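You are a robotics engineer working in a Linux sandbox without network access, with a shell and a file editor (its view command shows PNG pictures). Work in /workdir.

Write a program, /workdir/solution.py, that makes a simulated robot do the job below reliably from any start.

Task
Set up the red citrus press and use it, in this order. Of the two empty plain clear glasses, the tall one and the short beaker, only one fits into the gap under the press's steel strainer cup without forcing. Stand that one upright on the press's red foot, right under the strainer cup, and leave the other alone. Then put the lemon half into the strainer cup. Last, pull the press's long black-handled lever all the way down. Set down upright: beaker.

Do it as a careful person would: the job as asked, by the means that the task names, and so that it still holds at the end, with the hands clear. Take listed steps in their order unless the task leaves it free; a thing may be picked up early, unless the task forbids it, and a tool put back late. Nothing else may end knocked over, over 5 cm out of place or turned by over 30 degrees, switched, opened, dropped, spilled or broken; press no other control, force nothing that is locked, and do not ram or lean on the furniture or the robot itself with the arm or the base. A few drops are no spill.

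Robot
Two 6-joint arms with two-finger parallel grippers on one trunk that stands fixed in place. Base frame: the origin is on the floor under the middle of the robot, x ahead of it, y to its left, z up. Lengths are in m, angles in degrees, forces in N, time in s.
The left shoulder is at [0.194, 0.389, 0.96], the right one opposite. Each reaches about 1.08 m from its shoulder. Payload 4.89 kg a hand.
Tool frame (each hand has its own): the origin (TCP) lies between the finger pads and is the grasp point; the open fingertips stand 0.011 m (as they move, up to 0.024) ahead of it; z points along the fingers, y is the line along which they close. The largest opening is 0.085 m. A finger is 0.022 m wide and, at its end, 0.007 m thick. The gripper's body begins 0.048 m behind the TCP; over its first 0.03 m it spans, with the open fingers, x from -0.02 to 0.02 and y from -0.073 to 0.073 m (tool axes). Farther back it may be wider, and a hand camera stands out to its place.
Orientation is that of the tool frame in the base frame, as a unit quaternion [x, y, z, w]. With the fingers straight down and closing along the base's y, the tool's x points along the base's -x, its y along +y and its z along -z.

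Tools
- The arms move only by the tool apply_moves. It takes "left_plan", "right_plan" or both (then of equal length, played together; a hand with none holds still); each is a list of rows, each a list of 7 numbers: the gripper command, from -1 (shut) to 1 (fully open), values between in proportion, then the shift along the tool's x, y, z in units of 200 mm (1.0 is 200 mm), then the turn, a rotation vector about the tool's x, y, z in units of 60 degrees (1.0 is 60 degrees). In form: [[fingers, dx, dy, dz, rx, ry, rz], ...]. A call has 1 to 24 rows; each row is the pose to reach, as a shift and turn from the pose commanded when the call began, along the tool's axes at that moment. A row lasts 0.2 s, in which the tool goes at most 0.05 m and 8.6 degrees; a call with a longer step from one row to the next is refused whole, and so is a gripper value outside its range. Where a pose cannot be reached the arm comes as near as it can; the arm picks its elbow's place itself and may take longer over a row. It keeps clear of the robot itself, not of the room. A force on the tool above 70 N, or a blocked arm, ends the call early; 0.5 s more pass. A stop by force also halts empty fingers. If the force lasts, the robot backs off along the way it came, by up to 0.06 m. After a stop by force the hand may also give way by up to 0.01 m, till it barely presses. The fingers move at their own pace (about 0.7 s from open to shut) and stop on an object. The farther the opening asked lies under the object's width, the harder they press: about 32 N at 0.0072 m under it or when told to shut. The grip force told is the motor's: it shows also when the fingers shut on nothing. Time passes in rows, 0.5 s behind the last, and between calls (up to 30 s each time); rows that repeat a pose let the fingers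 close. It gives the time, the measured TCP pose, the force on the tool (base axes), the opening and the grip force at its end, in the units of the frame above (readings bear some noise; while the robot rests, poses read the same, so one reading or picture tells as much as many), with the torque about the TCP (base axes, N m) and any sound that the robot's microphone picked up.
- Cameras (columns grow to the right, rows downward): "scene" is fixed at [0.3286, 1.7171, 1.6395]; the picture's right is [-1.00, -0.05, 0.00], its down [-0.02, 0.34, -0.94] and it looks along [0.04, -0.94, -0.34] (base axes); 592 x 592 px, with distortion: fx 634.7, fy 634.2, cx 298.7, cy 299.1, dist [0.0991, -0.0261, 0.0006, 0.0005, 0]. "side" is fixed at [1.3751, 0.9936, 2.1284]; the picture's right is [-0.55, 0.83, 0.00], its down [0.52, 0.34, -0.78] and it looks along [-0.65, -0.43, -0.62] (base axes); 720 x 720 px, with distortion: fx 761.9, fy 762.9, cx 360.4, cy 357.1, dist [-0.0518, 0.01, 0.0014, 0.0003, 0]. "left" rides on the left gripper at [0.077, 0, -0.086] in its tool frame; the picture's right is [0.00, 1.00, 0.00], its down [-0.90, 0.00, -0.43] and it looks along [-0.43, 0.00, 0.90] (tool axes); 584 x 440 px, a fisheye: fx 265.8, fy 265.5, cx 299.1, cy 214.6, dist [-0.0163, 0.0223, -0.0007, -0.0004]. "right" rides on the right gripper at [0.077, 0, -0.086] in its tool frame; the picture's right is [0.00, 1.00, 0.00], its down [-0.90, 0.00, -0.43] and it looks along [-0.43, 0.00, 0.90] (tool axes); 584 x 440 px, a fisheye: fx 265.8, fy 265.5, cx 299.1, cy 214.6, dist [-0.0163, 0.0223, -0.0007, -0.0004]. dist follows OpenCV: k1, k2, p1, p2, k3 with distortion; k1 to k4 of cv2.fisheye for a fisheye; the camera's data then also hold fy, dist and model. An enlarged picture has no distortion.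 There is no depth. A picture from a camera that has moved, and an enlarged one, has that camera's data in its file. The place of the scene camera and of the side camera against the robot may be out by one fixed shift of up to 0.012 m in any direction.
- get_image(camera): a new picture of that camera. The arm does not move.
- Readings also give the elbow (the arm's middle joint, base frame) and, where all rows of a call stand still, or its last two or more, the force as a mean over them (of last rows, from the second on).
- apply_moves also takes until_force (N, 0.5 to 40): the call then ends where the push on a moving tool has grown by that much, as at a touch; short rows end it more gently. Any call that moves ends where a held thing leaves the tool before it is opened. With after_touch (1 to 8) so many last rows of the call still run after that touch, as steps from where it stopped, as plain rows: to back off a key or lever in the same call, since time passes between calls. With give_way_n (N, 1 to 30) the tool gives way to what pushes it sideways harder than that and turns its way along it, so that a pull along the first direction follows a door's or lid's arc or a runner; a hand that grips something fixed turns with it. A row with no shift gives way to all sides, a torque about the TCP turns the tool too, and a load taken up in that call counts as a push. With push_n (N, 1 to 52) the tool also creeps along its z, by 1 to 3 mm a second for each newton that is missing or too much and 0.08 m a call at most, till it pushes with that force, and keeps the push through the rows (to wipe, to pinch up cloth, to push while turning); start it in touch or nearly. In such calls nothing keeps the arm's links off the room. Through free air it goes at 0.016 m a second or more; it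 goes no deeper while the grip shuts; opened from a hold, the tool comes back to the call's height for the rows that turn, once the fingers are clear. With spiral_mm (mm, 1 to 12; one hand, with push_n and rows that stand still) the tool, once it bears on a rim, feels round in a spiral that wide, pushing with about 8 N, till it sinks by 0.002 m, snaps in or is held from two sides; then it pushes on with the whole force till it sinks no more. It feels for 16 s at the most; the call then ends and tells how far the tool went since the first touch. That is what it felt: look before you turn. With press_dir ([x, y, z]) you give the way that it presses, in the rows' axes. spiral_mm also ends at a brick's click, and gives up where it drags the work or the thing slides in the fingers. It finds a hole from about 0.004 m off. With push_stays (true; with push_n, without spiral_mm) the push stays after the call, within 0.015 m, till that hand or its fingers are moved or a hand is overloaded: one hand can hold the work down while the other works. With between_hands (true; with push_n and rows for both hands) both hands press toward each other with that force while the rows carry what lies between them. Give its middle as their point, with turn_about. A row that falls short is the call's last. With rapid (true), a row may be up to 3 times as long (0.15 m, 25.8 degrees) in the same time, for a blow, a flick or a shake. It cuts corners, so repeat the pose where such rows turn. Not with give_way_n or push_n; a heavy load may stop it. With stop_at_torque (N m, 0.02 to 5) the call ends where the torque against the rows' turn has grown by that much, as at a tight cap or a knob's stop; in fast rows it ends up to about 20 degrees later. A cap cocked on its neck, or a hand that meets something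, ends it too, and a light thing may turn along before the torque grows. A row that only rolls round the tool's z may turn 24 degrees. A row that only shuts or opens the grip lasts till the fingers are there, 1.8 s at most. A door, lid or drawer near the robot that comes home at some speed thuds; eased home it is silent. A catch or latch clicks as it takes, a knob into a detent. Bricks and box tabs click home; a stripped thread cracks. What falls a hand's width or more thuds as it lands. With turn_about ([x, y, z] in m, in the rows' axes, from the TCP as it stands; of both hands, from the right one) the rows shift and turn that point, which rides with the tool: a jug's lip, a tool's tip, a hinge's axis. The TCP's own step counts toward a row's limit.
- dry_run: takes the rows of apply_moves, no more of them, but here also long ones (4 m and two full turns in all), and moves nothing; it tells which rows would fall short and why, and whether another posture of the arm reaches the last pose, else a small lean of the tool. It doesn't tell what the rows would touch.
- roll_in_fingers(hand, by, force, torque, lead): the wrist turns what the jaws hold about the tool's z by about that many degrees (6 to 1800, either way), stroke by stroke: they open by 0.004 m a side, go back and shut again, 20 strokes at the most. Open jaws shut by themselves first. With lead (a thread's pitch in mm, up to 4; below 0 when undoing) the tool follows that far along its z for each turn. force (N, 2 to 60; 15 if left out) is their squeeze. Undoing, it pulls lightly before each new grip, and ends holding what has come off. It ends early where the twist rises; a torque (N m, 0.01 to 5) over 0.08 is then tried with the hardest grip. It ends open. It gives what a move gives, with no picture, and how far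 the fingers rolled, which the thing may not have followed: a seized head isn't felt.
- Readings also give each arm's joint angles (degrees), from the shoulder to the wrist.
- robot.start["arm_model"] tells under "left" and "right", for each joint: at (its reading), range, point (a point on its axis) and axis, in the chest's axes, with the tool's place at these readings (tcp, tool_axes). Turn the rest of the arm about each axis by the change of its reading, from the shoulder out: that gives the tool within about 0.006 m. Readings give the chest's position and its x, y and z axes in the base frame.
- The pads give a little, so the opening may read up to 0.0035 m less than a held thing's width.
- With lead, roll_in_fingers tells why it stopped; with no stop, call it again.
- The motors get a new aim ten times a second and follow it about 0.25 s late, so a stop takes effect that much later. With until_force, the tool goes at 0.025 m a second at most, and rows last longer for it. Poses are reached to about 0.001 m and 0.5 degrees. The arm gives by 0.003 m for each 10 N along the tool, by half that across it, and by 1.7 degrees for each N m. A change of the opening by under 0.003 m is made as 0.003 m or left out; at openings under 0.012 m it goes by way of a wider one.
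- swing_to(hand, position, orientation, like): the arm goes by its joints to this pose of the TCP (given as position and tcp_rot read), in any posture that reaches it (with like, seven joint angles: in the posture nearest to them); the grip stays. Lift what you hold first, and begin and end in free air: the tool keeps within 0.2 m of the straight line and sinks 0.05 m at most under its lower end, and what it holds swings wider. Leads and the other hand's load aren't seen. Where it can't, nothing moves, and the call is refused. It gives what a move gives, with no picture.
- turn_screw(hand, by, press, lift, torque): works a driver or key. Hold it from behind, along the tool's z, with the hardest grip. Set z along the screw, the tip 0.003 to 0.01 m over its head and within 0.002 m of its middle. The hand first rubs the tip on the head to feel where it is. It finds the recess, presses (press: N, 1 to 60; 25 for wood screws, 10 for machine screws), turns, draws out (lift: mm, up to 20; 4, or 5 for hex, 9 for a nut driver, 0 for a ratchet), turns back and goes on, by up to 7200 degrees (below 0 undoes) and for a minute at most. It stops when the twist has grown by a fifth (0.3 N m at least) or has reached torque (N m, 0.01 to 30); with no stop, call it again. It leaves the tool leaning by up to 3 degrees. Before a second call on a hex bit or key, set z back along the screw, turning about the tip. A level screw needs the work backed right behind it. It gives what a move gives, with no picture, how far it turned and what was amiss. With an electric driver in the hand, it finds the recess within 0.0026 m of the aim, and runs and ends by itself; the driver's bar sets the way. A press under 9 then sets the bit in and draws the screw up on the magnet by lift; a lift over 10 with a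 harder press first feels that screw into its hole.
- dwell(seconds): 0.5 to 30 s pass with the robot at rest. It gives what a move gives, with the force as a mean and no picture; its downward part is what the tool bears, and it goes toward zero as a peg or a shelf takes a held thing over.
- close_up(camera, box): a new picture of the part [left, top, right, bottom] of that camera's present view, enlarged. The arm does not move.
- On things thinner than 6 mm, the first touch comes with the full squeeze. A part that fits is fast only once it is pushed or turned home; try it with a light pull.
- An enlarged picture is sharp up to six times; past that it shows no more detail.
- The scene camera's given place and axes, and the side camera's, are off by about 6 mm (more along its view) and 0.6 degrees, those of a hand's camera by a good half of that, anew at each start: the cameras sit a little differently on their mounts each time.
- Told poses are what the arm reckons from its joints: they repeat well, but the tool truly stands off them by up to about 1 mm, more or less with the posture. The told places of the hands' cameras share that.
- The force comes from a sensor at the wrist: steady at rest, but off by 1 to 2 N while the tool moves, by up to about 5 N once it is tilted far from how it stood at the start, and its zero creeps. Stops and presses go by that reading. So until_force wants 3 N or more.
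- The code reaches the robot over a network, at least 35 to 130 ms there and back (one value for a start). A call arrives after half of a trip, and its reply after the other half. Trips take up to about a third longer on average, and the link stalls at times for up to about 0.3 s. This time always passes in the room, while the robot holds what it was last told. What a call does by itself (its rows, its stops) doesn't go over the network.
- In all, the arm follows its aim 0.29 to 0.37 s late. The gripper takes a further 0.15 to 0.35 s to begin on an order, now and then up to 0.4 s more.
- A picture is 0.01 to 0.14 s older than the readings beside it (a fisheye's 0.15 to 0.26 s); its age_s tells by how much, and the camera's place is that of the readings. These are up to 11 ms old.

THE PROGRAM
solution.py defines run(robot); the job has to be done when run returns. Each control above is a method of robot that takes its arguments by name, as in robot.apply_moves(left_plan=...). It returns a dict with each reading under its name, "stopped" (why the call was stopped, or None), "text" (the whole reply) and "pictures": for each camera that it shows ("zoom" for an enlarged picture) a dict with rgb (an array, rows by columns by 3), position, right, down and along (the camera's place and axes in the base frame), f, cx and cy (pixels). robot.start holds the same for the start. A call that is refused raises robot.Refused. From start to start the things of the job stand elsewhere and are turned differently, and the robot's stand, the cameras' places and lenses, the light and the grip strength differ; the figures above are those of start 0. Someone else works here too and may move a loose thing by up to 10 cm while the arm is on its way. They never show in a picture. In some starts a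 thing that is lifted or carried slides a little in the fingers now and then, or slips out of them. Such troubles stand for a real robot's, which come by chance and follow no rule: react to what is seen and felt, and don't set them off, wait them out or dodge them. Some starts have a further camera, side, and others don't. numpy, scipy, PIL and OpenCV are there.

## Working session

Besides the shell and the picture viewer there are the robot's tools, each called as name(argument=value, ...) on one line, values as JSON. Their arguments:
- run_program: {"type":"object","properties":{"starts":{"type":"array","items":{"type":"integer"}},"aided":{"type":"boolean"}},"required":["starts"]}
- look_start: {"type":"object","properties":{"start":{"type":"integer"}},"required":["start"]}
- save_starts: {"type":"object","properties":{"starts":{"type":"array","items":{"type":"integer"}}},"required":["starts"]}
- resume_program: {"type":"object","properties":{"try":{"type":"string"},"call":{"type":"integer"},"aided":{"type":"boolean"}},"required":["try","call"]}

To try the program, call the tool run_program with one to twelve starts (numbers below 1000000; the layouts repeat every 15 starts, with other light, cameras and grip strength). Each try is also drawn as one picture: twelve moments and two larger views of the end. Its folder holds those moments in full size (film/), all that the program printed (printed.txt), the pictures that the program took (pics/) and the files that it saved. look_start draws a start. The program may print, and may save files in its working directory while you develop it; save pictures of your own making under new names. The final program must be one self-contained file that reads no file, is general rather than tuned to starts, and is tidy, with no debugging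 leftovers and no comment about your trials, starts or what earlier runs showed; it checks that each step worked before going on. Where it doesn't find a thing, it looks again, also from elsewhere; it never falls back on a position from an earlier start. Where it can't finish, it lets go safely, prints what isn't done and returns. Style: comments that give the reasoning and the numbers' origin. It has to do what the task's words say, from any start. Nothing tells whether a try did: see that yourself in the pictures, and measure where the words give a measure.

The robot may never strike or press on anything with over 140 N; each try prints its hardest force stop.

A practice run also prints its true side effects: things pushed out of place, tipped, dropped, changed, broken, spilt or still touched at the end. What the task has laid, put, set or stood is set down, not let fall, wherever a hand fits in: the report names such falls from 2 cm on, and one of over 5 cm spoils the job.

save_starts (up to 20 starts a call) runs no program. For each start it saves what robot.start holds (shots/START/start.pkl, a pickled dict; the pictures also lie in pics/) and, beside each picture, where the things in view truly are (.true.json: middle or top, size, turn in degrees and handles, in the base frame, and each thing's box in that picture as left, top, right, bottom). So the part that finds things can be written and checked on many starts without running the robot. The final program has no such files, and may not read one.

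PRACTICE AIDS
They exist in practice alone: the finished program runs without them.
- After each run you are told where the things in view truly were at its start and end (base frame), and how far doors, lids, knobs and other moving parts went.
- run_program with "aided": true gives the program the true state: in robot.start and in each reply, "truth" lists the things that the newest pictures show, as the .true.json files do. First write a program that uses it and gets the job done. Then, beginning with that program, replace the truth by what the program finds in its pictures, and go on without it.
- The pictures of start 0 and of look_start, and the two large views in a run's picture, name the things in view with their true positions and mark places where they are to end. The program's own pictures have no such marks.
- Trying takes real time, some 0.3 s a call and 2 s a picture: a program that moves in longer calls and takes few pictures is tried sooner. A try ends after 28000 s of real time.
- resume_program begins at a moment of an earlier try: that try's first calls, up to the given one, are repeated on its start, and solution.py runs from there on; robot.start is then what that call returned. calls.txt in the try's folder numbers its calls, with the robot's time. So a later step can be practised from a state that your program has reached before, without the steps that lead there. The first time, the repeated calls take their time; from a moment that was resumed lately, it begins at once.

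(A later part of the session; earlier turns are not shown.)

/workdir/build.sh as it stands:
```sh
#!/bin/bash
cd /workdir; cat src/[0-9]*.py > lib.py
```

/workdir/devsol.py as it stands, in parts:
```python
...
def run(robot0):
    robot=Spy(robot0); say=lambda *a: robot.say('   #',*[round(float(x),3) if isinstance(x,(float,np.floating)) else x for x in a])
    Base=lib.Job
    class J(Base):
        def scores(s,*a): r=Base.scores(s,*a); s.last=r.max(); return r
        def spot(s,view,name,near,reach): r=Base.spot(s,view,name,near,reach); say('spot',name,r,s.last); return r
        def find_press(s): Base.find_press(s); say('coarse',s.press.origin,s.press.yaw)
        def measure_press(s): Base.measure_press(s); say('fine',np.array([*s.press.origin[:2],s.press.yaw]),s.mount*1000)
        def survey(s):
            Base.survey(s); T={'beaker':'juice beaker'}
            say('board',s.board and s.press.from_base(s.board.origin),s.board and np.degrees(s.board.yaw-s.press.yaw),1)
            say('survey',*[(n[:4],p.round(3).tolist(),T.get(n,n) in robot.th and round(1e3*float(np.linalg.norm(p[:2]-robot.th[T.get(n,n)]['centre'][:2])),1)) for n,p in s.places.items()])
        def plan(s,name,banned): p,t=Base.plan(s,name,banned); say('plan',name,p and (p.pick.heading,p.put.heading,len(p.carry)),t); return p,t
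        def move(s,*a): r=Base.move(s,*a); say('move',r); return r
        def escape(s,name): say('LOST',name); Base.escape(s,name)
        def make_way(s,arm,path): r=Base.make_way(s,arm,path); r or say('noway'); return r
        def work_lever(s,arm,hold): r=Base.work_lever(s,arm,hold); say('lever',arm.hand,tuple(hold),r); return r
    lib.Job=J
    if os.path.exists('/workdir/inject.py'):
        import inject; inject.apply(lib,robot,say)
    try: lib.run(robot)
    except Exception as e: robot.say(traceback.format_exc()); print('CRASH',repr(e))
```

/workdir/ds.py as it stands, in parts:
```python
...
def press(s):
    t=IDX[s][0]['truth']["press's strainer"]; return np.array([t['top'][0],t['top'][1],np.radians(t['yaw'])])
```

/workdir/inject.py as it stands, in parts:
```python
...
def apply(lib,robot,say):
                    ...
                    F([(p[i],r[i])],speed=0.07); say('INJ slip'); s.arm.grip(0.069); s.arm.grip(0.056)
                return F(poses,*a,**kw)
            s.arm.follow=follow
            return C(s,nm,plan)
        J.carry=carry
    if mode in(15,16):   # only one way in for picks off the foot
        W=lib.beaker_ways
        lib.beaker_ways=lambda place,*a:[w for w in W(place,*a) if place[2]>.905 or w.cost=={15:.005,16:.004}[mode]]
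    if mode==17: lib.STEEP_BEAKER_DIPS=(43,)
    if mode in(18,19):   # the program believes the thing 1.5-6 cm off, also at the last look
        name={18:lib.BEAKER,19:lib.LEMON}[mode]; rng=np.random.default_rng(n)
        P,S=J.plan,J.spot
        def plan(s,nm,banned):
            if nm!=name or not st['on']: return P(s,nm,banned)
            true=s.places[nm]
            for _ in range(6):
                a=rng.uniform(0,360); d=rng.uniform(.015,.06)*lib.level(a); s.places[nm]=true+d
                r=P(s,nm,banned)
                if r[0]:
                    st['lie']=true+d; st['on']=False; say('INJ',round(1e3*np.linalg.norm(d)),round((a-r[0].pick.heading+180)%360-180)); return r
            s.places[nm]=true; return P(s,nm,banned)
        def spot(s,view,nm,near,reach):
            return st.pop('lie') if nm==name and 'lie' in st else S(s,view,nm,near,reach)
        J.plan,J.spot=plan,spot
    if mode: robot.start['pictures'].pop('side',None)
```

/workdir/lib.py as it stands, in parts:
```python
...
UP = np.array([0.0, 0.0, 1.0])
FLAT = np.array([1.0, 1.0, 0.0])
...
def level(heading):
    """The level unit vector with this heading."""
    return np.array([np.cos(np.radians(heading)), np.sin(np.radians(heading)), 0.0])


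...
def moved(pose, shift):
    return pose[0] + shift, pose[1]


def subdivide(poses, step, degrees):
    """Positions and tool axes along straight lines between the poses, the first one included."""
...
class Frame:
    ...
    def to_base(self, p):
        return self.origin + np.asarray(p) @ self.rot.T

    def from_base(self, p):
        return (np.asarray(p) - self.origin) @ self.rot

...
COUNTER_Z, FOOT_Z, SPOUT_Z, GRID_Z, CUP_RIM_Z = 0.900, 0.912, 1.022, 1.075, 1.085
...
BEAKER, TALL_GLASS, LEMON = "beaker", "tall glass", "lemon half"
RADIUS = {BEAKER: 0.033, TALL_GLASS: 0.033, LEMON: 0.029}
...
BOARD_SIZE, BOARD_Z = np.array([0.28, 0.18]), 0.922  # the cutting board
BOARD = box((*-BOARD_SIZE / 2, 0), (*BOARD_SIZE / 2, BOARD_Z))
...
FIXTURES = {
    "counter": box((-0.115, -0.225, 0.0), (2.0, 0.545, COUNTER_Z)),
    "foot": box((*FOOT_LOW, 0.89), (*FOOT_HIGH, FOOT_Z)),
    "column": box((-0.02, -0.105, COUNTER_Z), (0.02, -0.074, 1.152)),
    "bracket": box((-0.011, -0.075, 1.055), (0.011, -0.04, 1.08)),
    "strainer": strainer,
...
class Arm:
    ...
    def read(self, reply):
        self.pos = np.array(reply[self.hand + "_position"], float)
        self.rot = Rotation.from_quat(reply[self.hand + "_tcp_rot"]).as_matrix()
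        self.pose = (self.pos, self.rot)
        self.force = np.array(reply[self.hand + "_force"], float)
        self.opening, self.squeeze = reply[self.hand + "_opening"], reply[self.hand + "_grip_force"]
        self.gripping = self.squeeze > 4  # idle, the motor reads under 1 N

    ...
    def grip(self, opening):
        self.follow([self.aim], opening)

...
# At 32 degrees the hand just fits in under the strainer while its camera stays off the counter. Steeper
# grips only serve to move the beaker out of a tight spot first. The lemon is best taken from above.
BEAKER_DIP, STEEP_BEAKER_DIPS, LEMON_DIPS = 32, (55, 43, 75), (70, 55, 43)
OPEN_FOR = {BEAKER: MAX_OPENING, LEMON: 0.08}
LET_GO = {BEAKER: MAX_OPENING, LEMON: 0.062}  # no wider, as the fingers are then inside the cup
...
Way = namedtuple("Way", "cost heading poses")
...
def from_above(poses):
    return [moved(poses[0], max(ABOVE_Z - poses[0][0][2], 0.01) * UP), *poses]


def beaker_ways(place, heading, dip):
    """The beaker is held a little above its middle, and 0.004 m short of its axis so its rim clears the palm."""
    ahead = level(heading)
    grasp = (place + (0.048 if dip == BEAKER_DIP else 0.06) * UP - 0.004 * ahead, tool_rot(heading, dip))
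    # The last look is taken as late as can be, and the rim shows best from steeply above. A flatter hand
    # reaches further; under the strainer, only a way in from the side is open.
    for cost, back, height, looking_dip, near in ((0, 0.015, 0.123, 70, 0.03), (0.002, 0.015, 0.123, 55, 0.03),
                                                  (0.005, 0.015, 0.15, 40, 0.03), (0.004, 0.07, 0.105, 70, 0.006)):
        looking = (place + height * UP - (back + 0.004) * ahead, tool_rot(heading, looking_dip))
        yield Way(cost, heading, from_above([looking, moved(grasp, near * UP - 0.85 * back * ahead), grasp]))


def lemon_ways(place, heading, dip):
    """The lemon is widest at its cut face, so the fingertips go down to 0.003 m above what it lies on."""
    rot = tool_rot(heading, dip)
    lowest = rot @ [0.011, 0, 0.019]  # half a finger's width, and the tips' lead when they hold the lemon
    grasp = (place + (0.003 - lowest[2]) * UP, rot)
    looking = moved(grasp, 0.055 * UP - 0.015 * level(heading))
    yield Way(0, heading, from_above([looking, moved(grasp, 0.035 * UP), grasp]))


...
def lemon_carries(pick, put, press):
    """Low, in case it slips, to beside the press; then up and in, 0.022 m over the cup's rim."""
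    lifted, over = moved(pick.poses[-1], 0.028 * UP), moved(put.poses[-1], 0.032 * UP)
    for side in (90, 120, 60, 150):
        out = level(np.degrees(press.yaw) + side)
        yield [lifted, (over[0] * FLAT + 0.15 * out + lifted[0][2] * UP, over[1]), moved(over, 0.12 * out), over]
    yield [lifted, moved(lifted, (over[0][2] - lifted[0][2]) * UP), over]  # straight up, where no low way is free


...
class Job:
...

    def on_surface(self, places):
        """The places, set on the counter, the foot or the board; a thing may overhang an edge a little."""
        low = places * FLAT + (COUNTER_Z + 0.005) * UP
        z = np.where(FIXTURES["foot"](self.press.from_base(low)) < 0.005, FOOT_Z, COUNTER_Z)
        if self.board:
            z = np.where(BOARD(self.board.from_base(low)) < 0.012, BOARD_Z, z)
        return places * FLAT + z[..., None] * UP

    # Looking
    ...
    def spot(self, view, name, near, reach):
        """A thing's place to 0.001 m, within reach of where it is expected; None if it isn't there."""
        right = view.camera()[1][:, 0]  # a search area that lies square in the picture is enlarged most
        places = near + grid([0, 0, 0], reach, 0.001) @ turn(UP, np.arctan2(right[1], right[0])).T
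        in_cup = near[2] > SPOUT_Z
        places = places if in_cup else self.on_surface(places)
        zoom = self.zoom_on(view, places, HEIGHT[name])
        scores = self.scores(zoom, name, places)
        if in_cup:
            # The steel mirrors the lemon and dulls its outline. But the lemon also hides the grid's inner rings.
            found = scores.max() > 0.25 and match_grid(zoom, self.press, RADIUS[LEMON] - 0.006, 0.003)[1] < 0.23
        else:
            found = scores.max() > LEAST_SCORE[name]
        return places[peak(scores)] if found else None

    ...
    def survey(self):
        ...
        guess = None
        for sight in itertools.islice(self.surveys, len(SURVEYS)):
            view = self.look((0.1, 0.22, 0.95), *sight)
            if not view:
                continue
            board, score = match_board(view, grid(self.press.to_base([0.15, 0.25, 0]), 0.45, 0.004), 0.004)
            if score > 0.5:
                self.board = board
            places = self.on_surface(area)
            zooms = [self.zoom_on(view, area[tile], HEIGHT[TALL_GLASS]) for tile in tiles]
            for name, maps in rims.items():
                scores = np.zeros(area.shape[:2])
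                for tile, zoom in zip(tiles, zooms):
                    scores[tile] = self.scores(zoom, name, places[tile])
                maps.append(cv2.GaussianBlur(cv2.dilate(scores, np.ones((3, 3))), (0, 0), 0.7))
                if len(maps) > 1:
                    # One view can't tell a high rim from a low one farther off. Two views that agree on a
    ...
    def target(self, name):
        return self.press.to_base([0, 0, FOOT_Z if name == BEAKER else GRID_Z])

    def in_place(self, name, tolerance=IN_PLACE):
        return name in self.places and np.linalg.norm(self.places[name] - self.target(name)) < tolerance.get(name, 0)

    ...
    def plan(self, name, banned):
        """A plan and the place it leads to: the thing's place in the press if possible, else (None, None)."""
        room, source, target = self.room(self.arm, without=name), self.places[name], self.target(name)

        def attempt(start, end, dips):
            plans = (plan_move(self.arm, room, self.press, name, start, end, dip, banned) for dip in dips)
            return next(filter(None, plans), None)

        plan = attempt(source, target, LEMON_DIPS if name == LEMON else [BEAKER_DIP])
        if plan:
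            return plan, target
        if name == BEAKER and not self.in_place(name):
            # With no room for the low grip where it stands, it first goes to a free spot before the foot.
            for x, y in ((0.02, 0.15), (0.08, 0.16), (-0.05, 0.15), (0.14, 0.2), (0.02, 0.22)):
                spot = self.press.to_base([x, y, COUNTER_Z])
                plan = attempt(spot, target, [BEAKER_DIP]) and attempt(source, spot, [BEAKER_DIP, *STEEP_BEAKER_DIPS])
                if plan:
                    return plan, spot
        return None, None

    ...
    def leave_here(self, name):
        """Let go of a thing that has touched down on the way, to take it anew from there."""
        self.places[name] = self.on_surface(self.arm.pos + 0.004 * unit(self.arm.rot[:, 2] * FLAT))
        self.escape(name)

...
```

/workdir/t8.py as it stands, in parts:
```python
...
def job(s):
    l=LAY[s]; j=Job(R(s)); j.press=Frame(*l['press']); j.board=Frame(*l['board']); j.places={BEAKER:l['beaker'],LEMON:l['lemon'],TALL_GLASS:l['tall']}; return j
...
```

View /workdir/runs/035_start27009/film.png

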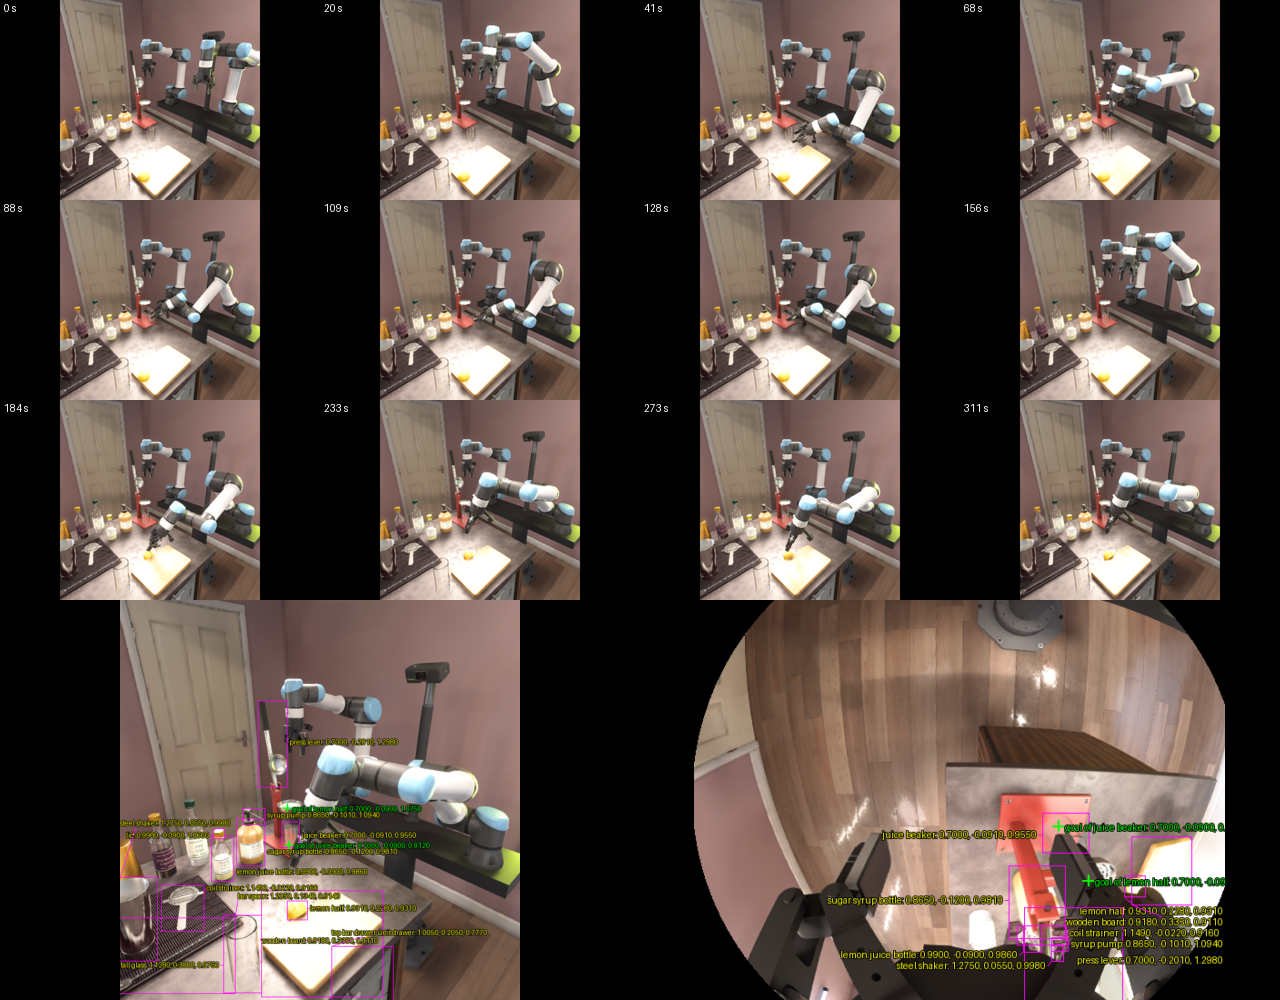

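```bash
cd /workdir && cp -r src old/src_ctx7 && python3 - <<'E'
def sub(p,old,new):
    s=open(p).read(); assert s.count(old)==1,(p,old,s.count(old)); open(p,'w').write(s.replace(old,new))
J='src/60_job.py'; P='src/50_plan.py'
sub(J,'''    def on_surface(self, places):
        """The places, set on the counter, the foot or the board; a thing may overhang an edge a little."""
        low = places * FLAT + (COUNTER_Z + 0.005) * UP
        z = np.where(FIXTURES["foot"](self.press.from_base(low)) < 0.005, FOOT_Z, COUNTER_Z)
        if self.board:
            z = np.where(BOARD(self.board.from_base(low)) < 0.012, BOARD_Z, z)
        return places * FLAT + z[..., None] * UP
''','''    def on_surface(self, name, places):
        """The places, set on the counter, the foot or the board, whose edges are known to about 0.003 m.

        The lemon may also lean on an edge, the lower the farther out, until its whole cut face is off it.
        """
        low, z = places * FLAT + (COUNTER_Z + 0.005) * UP, COUNTER_Z
        overhang = (0.003, RADIUS[LEMON] + 0.002) if name == LEMON else (0.005, 0.006)
        for frame, shape, top in ((self.press, FIXTURES["foot"], FOOT_Z), (self.board, BOARD, BOARD_Z)):
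            if frame:
                z = np.maximum(z, np.interp(shape(frame.from_base(low)), overhang, (top, COUNTER_Z)))
        return places * FLAT + z[..., None] * UP
''')
sub(J,'places if in_cup else self.on_surface(places)','places if in_cup else self.on_surface(name, places)')
sub(J,'places = self.on_surface(area)','places = self.on_surface(BEAKER, area)')
sub(J,'self.on_surface(self.arm.pos','self.on_surface(name, self.arm.pos')
sub(J,'''        plan = attempt(source, target, LEMON_DIPS if name == LEMON else [BEAKER_DIP])
        if plan:
            return plan, target
        if name == BEAKER and not self.in_place(name):
            # With no room for the low grip where it stands, it first goes to a free spot before the foot.
            for x, y in ((0.02, 0.15), (0.08, 0.16), (-0.05, 0.15), (0.14, 0.2), (0.02, 0.22)):
                spot = self.press.to_base([x, y, COUNTER_Z])
                plan = attempt(spot, target, [BEAKER_DIP]) and attempt(source, spot, [BEAKER_DIP, *STEEP_BEAKER_DIPS])
''','''        # A lemon that is taken askew would hang too low to pass over the cup's rim.
        plan = not leans(source) and attempt(source, target, DIPS[name])
        if plan:
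            return plan, target
        if not self.in_place(name):
            # What can't go straight into the press is first set down on a free spot before the foot.
            for x, y in ((0.02, 0.15), (0.08, 0.16), (-0.05, 0.15), (0.14, 0.2), (0.02, 0.22)):
                spot = self.press.to_base([x, y, COUNTER_Z])
                plan = attempt(spot, target, DIPS[name]) and attempt(source, spot, DIPS[name] + STEEP_DIPS[name])
''')
sub(P,'''# grips only serve to move the beaker out of a tight spot first. The lemon is best taken from above.
BEAKER_DIP, STEEP_BEAKER_DIPS, LEMON_DIPS = 32, (55, 43, 75), (70, 55, 43)
''','''# grips only serve to move a thing out of a tight spot first. The lemon is best taken from above.
DIPS, STEEP_DIPS = {BEAKER: (32,), LEMON: (70, 55, 43)}, {BEAKER: (55, 43, 75), LEMON: (85,)}
''')
sub(P,'0.048 if dip == BEAKER_DIP else','0.048 if dip in DIPS[BEAKER] else')
sub(P,'''def lemon_ways(place, heading, dip):
''','''def leans(place):
    """Whether a place lies between the levels, as that of a lemon on an edge does."""
    return not np.isclose(place[2], (COUNTER_Z, FOOT_Z, BOARD_Z, GRID_Z)).any()


def lemon_ways(place, heading, dip):
''')
sub(P,'''    grasp = (place + (0.003 - lowest[2]) * UP, rot)
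    looking = moved(grasp, 0.055 * UP - 0.015 * level(heading))
    yield Way(0, heading, from_above([looking, moved(grasp, 0.035 * UP), grasp]))
''','''    # Where it leans on an edge that is in the fingers' way, a higher grip on its dome has to do.
    for higher in (0, 0.004, 0.008, 0.012) if leans(place) else (0,):
        grasp = (place + (0.003 + higher - lowest[2]) * UP, rot)
        looking = moved(grasp, 0.055 * UP - 0.015 * level(heading))
        yield Way(0.8 * higher, heading, from_above([looking, moved(grasp, 0.035 * UP), grasp]))
''')
sub(P,'''    for side in (90, 120, 60, 150):
''','''    if over[0][2] < SPOUT_Z:  # only to another spot on the counter
        yield [lifted, (over[0] * FLAT + lifted[0][2] * UP, over[1])]
    for side in (90, 120, 60, 150):
''')
p='inject.py'; s=open(p).read()
s=s.replace("    if mode: robot.start","""    if mode in range(20,28):   # lemon let go over the board's edge, d outside it
        d=[.002,.006,.010,.014,.018,.022,.026,.031][mode-20]; C=J.carry
        def carry(s,nm,plan):
            if nm!=lib.LEMON or not st['on']: return C(s,nm,plan)
            st['on']=False; F=s.arm.follow
            def follow(poses,*a,**kw):
                if poses[0] is plan.carry[1]:
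                    del s.arm.follow
                    p,r=lib.subdivide([s.arm.aim,poses[0]],0.001,1)
                    i=np.argmax(lib.BOARD(s.board.from_base(p*lib.FLAT+.905*lib.UP))>d)
                    F([(p[i]-.02*lib.UP,r[i])],*a,**kw); say('INJ edge',d)
                    s.arm.grip(0.07); return 'the held thing left the tool'
                return F(poses,*a,**kw)
            s.arm.follow=follow
            return C(s,nm,plan)
        J.carry=carry
    if mode: robot.start""").replace("    if mode==17: lib.STEEP_BEAKER_DIPS=(43,)\n","    if mode==17: lib.STEEP_DIPS[lib.BEAKER]=(43,)\n")
open(p,'w').write(s)
E
./build.sh; grep -n "BEAKER_DIP\|LEMON_DIPS" lib.py; awk 'length>120' lib.py; cat t22.py
```

```text
from t8 import *
from collections import Counter
from multiprocessing import Pool
def f(it):
    rng=np.random.default_rng(it); s=it%15; j=job(s); name={'b':BEAKER,'l':LEMON}[sys.argv[1]]; p0=p=j.places[name]; d=level(rng.uniform(0,360))
    if name==LEMON: j.places[BEAKER]=j.target(BEAKER)
    for r in np.arange(0,rng.uniform(.05,.1),.002):
        q=p0+r*d; u=j.press.from_base(q); T=j.things(name)
        if name==BEAKER and not(T(q+.06*UP)>.029 and BOARD(j.board.from_base(q+.01*UP))>.033 and FIXTURES['foot'](u+.005*UP)>.033 and u[0]>-.09 and FIXTURES['mat'](u+.005*UP)>.033): break
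        if name==LEMON and not(BOARD(j.board.from_base(q-.011*UP))<-.005 and T(q+.04*UP)>.023): break
        p=q
    j.places[name]=p; d=desc(j,name); w=d.split(' ')
    return 'FAIL' if d=='FAIL' else ' '.join(w[:3]),s,j.press.from_base(p)
if __name__=='__main__':
    with Pool(2) as p: R=p.map(f,range(int(sys.argv[2])),4)
    print(sorted(Counter(r[0] for r in R).items()))
    print([(s,np.round(1e3*u[:2]).astype(int).tolist()) for k,s,u in R if k=='FAIL'])
```

```bash
cd /workdir && cat t8.py && cat > t23.py <<'E'
from t8 import *
from collections import Counter
from multiprocessing import Pool
import lib
def f(it):
    rng=np.random.default_rng(it); s=it%15; j=job(s); j.places[BEAKER]=j.target(BEAKER)
    p0=j.places[LEMON]; goal=j.press.to_base(0.15*level(rng.choice([90,90,120,60]))); d=rng.uniform(0,.04)
    line=p0*FLAT+np.linspace(0,1,500)[:,None]*(goal-p0*FLAT)
    out=BOARD(j.board.from_base(line+.905*UP)); i=np.argmax(out>d)
    if out[i]<=d: return 'na',s,d
    j.places[LEMON]=j.on_surface(LEMON,line[i]); plan,t=j.plan(LEMON,set())
    if not plan: return 'FAIL',s,d
    g=plan.pick.poses[-1]; rel=(plan.pick.heading-np.degrees(j.board.yaw))%180
    return ('direct' if t[2]>1 else 'stage')+' d%d hi%d rel%d dip%d'%(d*1e3,round(plan.pick.cost/.8*1e3),rel,round(np.degrees(np.arcsin(-g[1][2,2])))),s,d
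if __name__=='__main__':
    with Pool(2) as p: R=p.map(f,range(int(sys.argv[1])),4)
    for r in sorted(R,key=lambda r:r[2]): print(r[1],r[0],end='; ')
E
time python3 t23.py 90
```

```text
import pickle, time, sys
from lib import *
LAY=pickle.load(open('lay.pkl','rb'))
class R:
    def __init__(s,k): s.start=pickle.load(open(f'shots/{k}/start.pkl','rb'))
def job(s):
    l=LAY[s]; j=Job(R(s)); j.press=Frame(*l['press']); j.board=Frame(*l['board']); j.places={BEAKER:l['beaker'],LEMON:l['lemon'],TALL_GLASS:l['tall']}; return j
def desc(j,name):
    t=time.time()
    try: p,tg=j.plan(name,set())
    except GiveUp: return "FAIL"
    if not p: return "FAIL"
    y=np.degrees(j.press.yaw); room=j.room(j.arm,name)
    c=[j.arm.clearance(p.pick.poses,room,OPEN_FOR[name]),j.arm.clearance(p.carry,room,2*RADIUS[name],held_spheres(name,j.places[name],p.pick.poses[-1],room))]
    return f"{'' if np.allclose(tg,j.target(name)) else 'STAGE'} c{p.pick.cost*1e3:.0f} dip{np.degrees(np.arcsin(-p.pick.poses[-1][1][2,2])):.0f} {p.pick.heading-y:.0f}>{p.put.heading-y:.0f} {c[0]*1e3:.0f}/{c[1]*1e3:.0f} n{len(p.carry)} {time.time()-t:.1f}s"
if __name__=='__main__':
  for s in range(15):
    j=job(s); a=desc(j,BEAKER); j.places[BEAKER]=j.target(BEAKER); b=desc(j,LEMON); j.places[LEMON]=j.target(LEMON)
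    print(s,a,'|',b,'|',[(a.hand[0],tuple(st)) for a,st in j.plan_lever()[:4]],flush=True)
10 direct d0 hi0 rel57 dip70; 12 direct d0 hi0 rel57 dip70; 11 direct d0 hi0 rel37 dip70; 5 direct d0 hi0 rel57 dip70; 0 direct d1 hi0 rel42 dip70; 13 direct d1 hi0 rel57 dip70; 8 direct d1 hi0 rel47 dip70; 1 stage d2 hi0 rel27 dip70; 4 direct d2 hi0 rel47 dip70; 1 stage d3 hi0 rel27 dip70; 7 stage d5 hi0 rel132 dip70; 0 stage d6 hi0 rel132 dip70; 2 stage d6 hi0 rel17 dip70; 11 stage d7 hi0 rel47 dip70; 7 stage d7 hi0 rel132 dip70; 10 stage d8 hi4 rel47 dip70; 6 stage d8 hi4 rel17 dip70; 11 stage d9 hi4 rel47 dip70; 3 stage d9 hi4 rel87 dip70; 8 stage d9 hi4 rel87 dip70; 14 stage d10 hi4 rel27 dip70; 0 stage d10 hi4 rel92 dip70; 9 stage d11 hi4 rel107 dip70; 2 stage d11 hi4 rel87 dip70; 13 stage d12 hi4 rel87 dip70; 6 stage d12 hi4 rel87 dip70; 12 stage d12 hi4 rel87 dip70; 6 stage d13 hi4 rel97 dip70; 14 stage d14 hi4 rel87 dip70; 6 stage d15 hi4 rel87 dip70; 9 stage d16 hi8 rel107 dip70; 0 stage d17 hi4 rel92 dip70; 1 stage d17 hi4 rel87 dip70; 12 stage d17 hi8 rel87 dip70; 5 stage d18 hi8 rel87 dip70; 5 stage d18 hi8 rel87 dip70; 12 stage d18 hi8 rel87 dip70; 10 stage d18 hi0 rel27 dip70; 11 stage d19 hi8 rel87 dip70; 14 stage d20 hi8 rel87 dip70; 4 stage d20 hi0 rel37 dip70; 5 stage d20 hi8 rel87 dip70; 9 stage d20 hi12 rel97 dip70; 14 stage d20 hi8 rel87 dip70; 4 stage d20 hi0 rel37 dip70; 9 stage d21 hi12 rel97 dip70; 11 stage d21 hi8 rel87 dip70; 0 stage d21 hi8 rel92 dip70; 9 stage d21 hi12 rel127 dip70; 2 stage d22 hi8 rel87 dip70; 3 stage d22 hi8 rel97 dip70; 2 stage d22 hi8 rel97 dip70; 7 stage d22 hi0 rel92 dip70; 4 stage d23 hi0 rel57 dip70; 3 stage d23 hi0 rel87 dip70; 6 stage d24 hi0 rel87 dip70; 8 stage d25 hi0 rel87 dip70; 7 stage d26 hi0 rel92 dip70; 6 stage d27 hi0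 rel87 dip70; 10 stage d27 hi0 rel17 dip70; 13 stage d28 hi0 rel77 dip70; 3 stage d28 hi0 rel87 dip70; 8 stage d28 hi0 rel87 dip70; 10 stage d28 hi0 rel27 dip70; 2 stage d29 hi0 rel87 dip70; 2 stage d30 hi0 rel87 dip70; 11 direct d30 hi0 rel87 dip70; 14 stage d30 hi0 rel87 dip70; 1 direct d30 hi0 rel87 dip70; 12 direct d31 hi0 rel87 dip70; 5 direct d32 hi0 rel87 dip70; 0 direct d32 hi0 rel92 dip70; 14 direct d33 hi0 rel87 dip70; 5 direct d33 hi0 rel87 dip70; 8 direct d33 hi0 rel87 dip70; 7 direct d34 hi0 rel82 dip70; 13 direct d34 hi0 rel87 dip70; 10 direct d34 hi0 rel87 dip70; 4 direct d34 hi0 rel47 dip70; 13 direct d35 hi0 rel67 dip70; 13 direct d35 hi0 rel67 dip70; 7 direct d35 hi0 rel82 dip70; 9 direct d36 hi0 rel87 dip70; 3 direct d36 hi0 rel87 dip70; 4 direct d37 hi0 rel47 dip70; 12 direct d37 hi0 rel77 dip70; 1 direct d38 hi0 rel77 dip70; 1 direct d39 hi0 rel77 dip70; 8 direct d39 hi0 rel77 dip70; 3 direct d39 hi0 rel77 dip70; 
real	0m29.825s
user	0m58.587s
sys	0m0.233s
```

run_program(starts=[27009,30002,31503,33005,34506,36000,37512,39013], aided=true)

```text
start 27009: the program ran to its end; ended at 330 s after 277 calls; force stops 0; side effects: none; picture: runs/036_start27009/film.png
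truly, at the start (base frame, m): juice beaker middle [0.809, 0.105, 0.943], turned -110.0 degrees; foot of the press top [0.7, -0.09, 0.912], turned 0.0 degrees; lemon half middle [1.031, 0.326, 0.94], turned -18.0 degrees; press's strainer top [0.7, -0.09, 1.075], turned 0.0 degrees; press lever middle [0.7, -0.201, 1.298], turned to 100.0 degrees (shut 100.0, open 0.0); syrup pump middle [0.865, -0.101, 1.094], slid to -0.0 (shut 0.0, open 0.013)
truly, at the end (base frame, m): juice beaker middle [0.701, -0.092, 0.955], turned -117.0 degrees; foot of the press top [0.7, -0.09, 0.912], turned 0.0 degrees; lemon half middle [0.7, -0.088, 1.092], turned -38.0 degrees; press's strainer top [0.7, -0.09, 1.075], turned 0.0 degrees; press lever middle [0.7, -0.201, 1.298], turned to 100.0 degrees (shut 100.0, open 0.0); syrup pump middle [0.865, -0.101, 1.094], slid to -0.0 (shut 0.0, open 0.013)
truly, parts that move: press lever turns from 100 (shut) to 0 (open) degrees: 100 at the start, -0 to 100 on the way, 100 at the end; syrup pump slides from 0 (shut) to 13 (open) mm: -0 at the start, -0 to -0 on the way, -0 at the end; top bar drawer unit drawer slides from 0 (shut) to 475 (open) mm: 0 at the start, 0 to 0 on the way, 0 at the end; second bar drawer unit drawer slides from 0 (shut) to 475 (open) mm: 0 at the start, 0 to 0 on the way, 0 at the end
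The fingers missed the beaker.
The lemon half slipped out of the fingers.
The lemon half is not where it was seen.
The lemon half slipped out of the fingers.
Done: the beaker and the lemon half are in place, and the lever went all the way down.

start 30002: the program ran to its end; ended at 278 s after 210 calls; force stops 0; side effects: none; picture: runs/036_start30002/film.png
truly, at the start (base frame, m): juice beaker middle [0.829, 0.139, 0.943], turned 98.0 degrees; foot of the press top [0.65, 0.01, 0.912], turned 0.0 degrees; lemon half middle [0.75, 0.398, 0.94], turned -31.0 degrees; press's strainer top [0.65, 0.01, 1.075], turned 0.0 degrees; press lever middle [0.65, -0.101, 1.298], turned to 100.0 degrees (shut 100.0, open 0.0); wooden board middle [0.75, 0.398, 0.911], turned 3.0 degrees; syrup pump middle [0.815, -0.001, 1.094], slid to -0.0 (shut 0.0, open 0.013)
truly, at the end (base frame, m): juice beaker middle [0.65, 0.009, 0.955], turned 98.0 degrees; foot of the press top [0.65, 0.01, 0.912], turned 0.0 degrees; lemon half middle [0.651, 0.013, 1.092], turned -21.0 degrees; press's strainer top [0.65, 0.01, 1.075], turned 0.0 degrees; press lever middle [0.65, -0.101, 1.298], turned to 100.0 degrees (shut 100.0, open 0.0); syrup pump middle [0.815, -0.001, 1.094], slid to -0.0 (shut 0.0, open 0.013)
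truly, parts that move: press lever turns from 100 (shut) to 0 (open) degrees: 100 at the start, -0 to 100 on the way, 100 at the end; syrup pump slides from 0 (shut) to 13 (open) mm: -0 at the start, -0 to -0 on the way, -0 at the end
The lemon half slipped out of the fingers.
The lemon half slipped out of the fingers.
Done: the beaker and the lemon half are in place, and the lever went all the way down.

start 31503: the program ran to its end; ended at 276 s after 208 calls; force stops 0; side effects: none; picture: runs/036_start31503/film.png
truly, at the start (base frame, m): juice beaker middle [0.748, 0.181, 0.943], turned -13.0 degrees; foot of the press top [0.65, 0.01, 0.912], turned 0.0 degrees; lemon half middle [0.88, 0.448, 0.94], turned 108.0 degrees; press's strainer top [0.65, 0.01, 1.075], turned 0.0 degrees; press lever middle [0.65, -0.101, 1.298], turned to 100.0 degrees (shut 100.0, open 0.0); syrup pump middle [0.815, -0.001, 1.094], slid to -0.0 (shut 0.0, open 0.013)
truly, at the end (base frame, m): juice beaker middle [0.65, 0.011, 0.955], turned -13.0 degrees; foot of the press top [0.65, 0.01, 0.912], turned 0.0 degrees; lemon half middle [0.653, 0.012, 1.093], turned 125.0 degrees; press's strainer top [0.65, 0.01, 1.075], turned 0.0 degrees; press lever middle [0.65, -0.101, 1.298], turned to 100.0 degrees (shut 100.0, open 0.0); syrup pump middle [0.815, -0.001, 1.094], slid to -0.0 (shut 0.0, open 0.013)
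truly, parts that move: press lever turns from 100 (shut) to 0 (open) degrees: 100 at the start, -0 to 100 on the way, 100 at the end; syrup pump slides from 0 (shut) to 13 (open) mm: -0 at the start, -0 to -0 on the way, -0 at the end; second bar drawer unit drawer slides from 0 (shut) to 475 (open) mm: 0 at the start, 0 to 0 on the way, 0 at the end
The lemon half slipped out of the fingers.
Done: the beaker and the lemon half are in place, and the lever went all the way down.

start 33005: the program ran to its end; ended at 337 s after 281 calls; force stops 0; side effects: none; picture: runs/036_start33005/film.png
truly, at the start (base frame, m): juice beaker middle [0.852, 0.072, 0.943], turned 65.0 degrees; foot of the press top [0.7, -0.04, 0.912], turned 0.0 degrees; lemon half middle [0.786, 0.334, 0.94], turned -60.0 degrees; press's strainer top [0.7, -0.04, 1.075], turned 0.0 degrees; press lever middle [0.7, -0.151, 1.298], turned to 100.0 degrees (shut 100.0, open 0.0); syrup pump middle [0.865, -0.051, 1.094], slid to -0.0 (shut 0.0, open 0.013)
truly, at the end (base frame, m): juice beaker middle [0.698, -0.038, 0.955], turned 62.0 degrees; foot of the press top [0.7, -0.04, 0.912], turned 0.0 degrees; lemon half middle [0.7, -0.039, 1.093], turned -39.0 degrees; press's strainer top [0.7, -0.04, 1.075], turned 0.0 degrees; press lever middle [0.7, -0.151, 1.298], turned to 100.0 degrees (shut 100.0, open 0.0); syrup pump middle [0.865, -0.051, 1.094], slid to -0.0 (shut 0.0, open 0.013)
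truly, parts that move: press lever turns from 100 (shut) to 0 (open) degrees: 100 at the start, -0 to 100 on the way, 100 at the end; syrup pump slides from 0 (shut) to 13 (open) mm: -0 at the start, -0 to -0 on the way, -0 at the end
The beaker is not where it was seen.
The lemon half slipped out of the fingers.
Done: the beaker and the lemon half are in place, and the lever went all the way down.

start 34506: the program ran to its end; ended at 274 s after 211 calls; force stops 0; side effects: none; picture: runs/036_start34506/film.png
truly, at the start (base frame, m): juice beaker middle [0.751, 0.088, 0.943], turned 46.0 degrees; foot of the press top [0.65, -0.04, 0.912], turned 0.0 degrees; lemon half middle [0.815, 0.242, 0.94], turned 67.0 degrees; press's strainer top [0.65, -0.04, 1.075], turned 0.0 degrees; press lever middle [0.65, -0.151, 1.298], turned to 100.0 degrees (shut 100.0, open 0.0); wooden board middle [0.75, 0.284, 0.911], turned 3.0 degrees; syrup pump middle [0.815, -0.051, 1.094], slid to -0.0 (shut 0.0, open 0.013)
truly, at the end (base frame, m): juice beaker middle [0.651, -0.04, 0.955], turned 45.0 degrees; foot of the press top [0.65, -0.04, 0.912], turned 0.0 degrees; lemon half middle [0.65, -0.04, 1.092], turned 86.0 degrees; press's strainer top [0.65, -0.04, 1.075], turned 0.0 degrees; press lever middle [0.65, -0.151, 1.298], turned to 100.0 degrees (shut 100.0, open 0.0); syrup pump middle [0.815, -0.051, 1.094], slid to -0.0 (shut 0.0, open 0.013)
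truly, parts that move: press lever turns from 100 (shut) to 0 (open) degrees: 100 at the start, 0 to 100 on the way, 100 at the end; syrup pump slides from 0 (shut) to 13 (open) mm: -0 at the start, -0 to -0 on the way, -0 at the end
The lemon half slipped out of the fingers.
Done: the beaker and the lemon half are in place, and the lever went all the way down.

start 36000: the program ran to its end; ended at 252 s after 189 calls; force stops 0; side effects: lemon half broken; picture: runs/036_start36000/film.png
truly, at the start (base frame, m): juice beaker middle [0.513, 0.641, 0.943], turned 67.0 degrees; foot of the press top [0.488, 0.502, 0.912], turned 45.0 degrees; lemon half middle [0.305, 0.84, 0.94], turned 22.0 degrees; press's strainer top [0.488, 0.502, 1.075], turned 45.0 degrees; press lever middle [0.566, 0.424, 1.298], turned to 100.0 degrees (shut 100.0, open 0.0)
truly, at the end (base frame, m): juice beaker middle [0.488, 0.5, 0.955], turned 66.0 degrees; foot of the press top [0.488, 0.502, 0.912], turned 45.0 degrees; lemon half middle [0.48, 0.509, 1.093], turned 17.0 degrees; press's strainer top [0.488, 0.502, 1.075], turned 45.0 degrees; press lever middle [0.566, 0.424, 1.298], turned to 100.0 degrees (shut 100.0, open 0.0)
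truly, parts that move: press lever turns from 100 (shut) to 0 (open) degrees: 100 at the start, -0 to 100 on the way, 100 at the end; syrup pump slides from 0 (shut) to 13 (open) mm: -0 at the start, -0 to -0 on the way, -0 at the end
The beaker slid by 0.013 m in the fingers.
The lemon half slipped out of the fingers.
The lemon half is not where it was seen.
Done: the beaker and the lemon half are in place, and the lever went all the way down.

start 37512: the program ran to its end; ended at 238 s after 189 calls; force stops 0; side effects: none; picture: runs/036_start37512/film.png
truly, at the start (base frame, m): juice beaker middle [0.699, 0.211, 0.943], turned 93.0 degrees; foot of the press top [0.7, -0.04, 0.912], turned 0.0 degrees; lemon half middle [0.752, 0.332, 0.94], turned 164.0 degrees; press's strainer top [0.7, -0.04, 1.075], turned 0.0 degrees; press lever middle [0.7, -0.151, 1.298], turned to 100.0 degrees (shut 100.0, open 0.0); wooden board middle [0.688, 0.385, 0.911], turned 3.0 degrees; syrup pump middle [0.865, -0.051, 1.094], slid to -0.0 (shut 0.0, open 0.013)
truly, at the end (base frame, m): juice beaker middle [0.702, -0.041, 0.955], turned 93.0 degrees; foot of the press top [0.7, -0.04, 0.912], turned 0.0 degrees; lemon half middle [0.702, -0.031, 1.093], turned 160.0 degrees; press's strainer top [0.7, -0.04, 1.075], turned 0.0 degrees; press lever middle [0.7, -0.151, 1.298], turned to 100.0 degrees (shut 100.0, open 0.0); syrup pump middle [0.865, -0.051, 1.094], slid to -0.0 (shut 0.0, open 0.013)
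truly, parts that move: press lever turns from 100 (shut) to 0 (open) degrees: 100 at the start, -0 to 100 on the way, 100 at the end; syrup pump slides from 0 (shut) to 13 (open) mm: -0 at the start, -0 to -0 on the way, -0 at the end
The lemon half slipped out of the fingers.
The lemon half is not where it was seen.
Done: the beaker and the lemon half are in place, and the lever went all the way down.

start 39013: the program ran to its end; ended at 236 s after 181 calls; force stops 0; side effects: none; picture: runs/036_start39013/film.png
truly, at the start (base frame, m): juice beaker middle [0.684, 0.145, 0.943], turned -104.0 degrees; foot of the press top [0.7, -0.04, 0.912], turned 0.0 degrees; lemon half middle [0.764, 0.32, 0.94], turned 42.0 degrees; press's strainer top [0.7, -0.04, 1.075], turned 0.0 degrees; press lever middle [0.7, -0.151, 1.298], turned to 100.0 degrees (shut 100.0, open 0.0); wooden board middle [0.8, 0.329, 0.911], turned 3.0 degrees; syrup pump middle [0.865, -0.051, 1.094], slid to -0.0 (shut 0.0, open 0.013)
truly, at the end (base frame, m): juice beaker middle [0.701, -0.04, 0.955], turned -105.0 degrees; foot of the press top [0.7, -0.04, 0.912], turned 0.0 degrees; lemon half middle [0.701, -0.035, 1.092], turned 43.0 degrees; press's strainer top [0.7, -0.04, 1.075], turned 0.0 degrees; press lever middle [0.7, -0.151, 1.298], turned to 100.0 degrees (shut 100.0, open 0.0); syrup pump middle [0.865, -0.051, 1.094], slid to -0.0 (shut 0.0, open 0.013)
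truly, parts that move: press lever turns from 100 (shut) to 0 (open) degrees: 100 at the start, -0 to 100 on the way, 100 at the end; syrup pump slides from 0 (shut) to 13 (open) mm: -0 at the start, -0 to -0 on the way, -0 at the end
The lemon half slipped out of the fingers.
The lemon half is not where it was seen.
Done: the beaker and the lemon half are in place, and the lever went all the way down.
```

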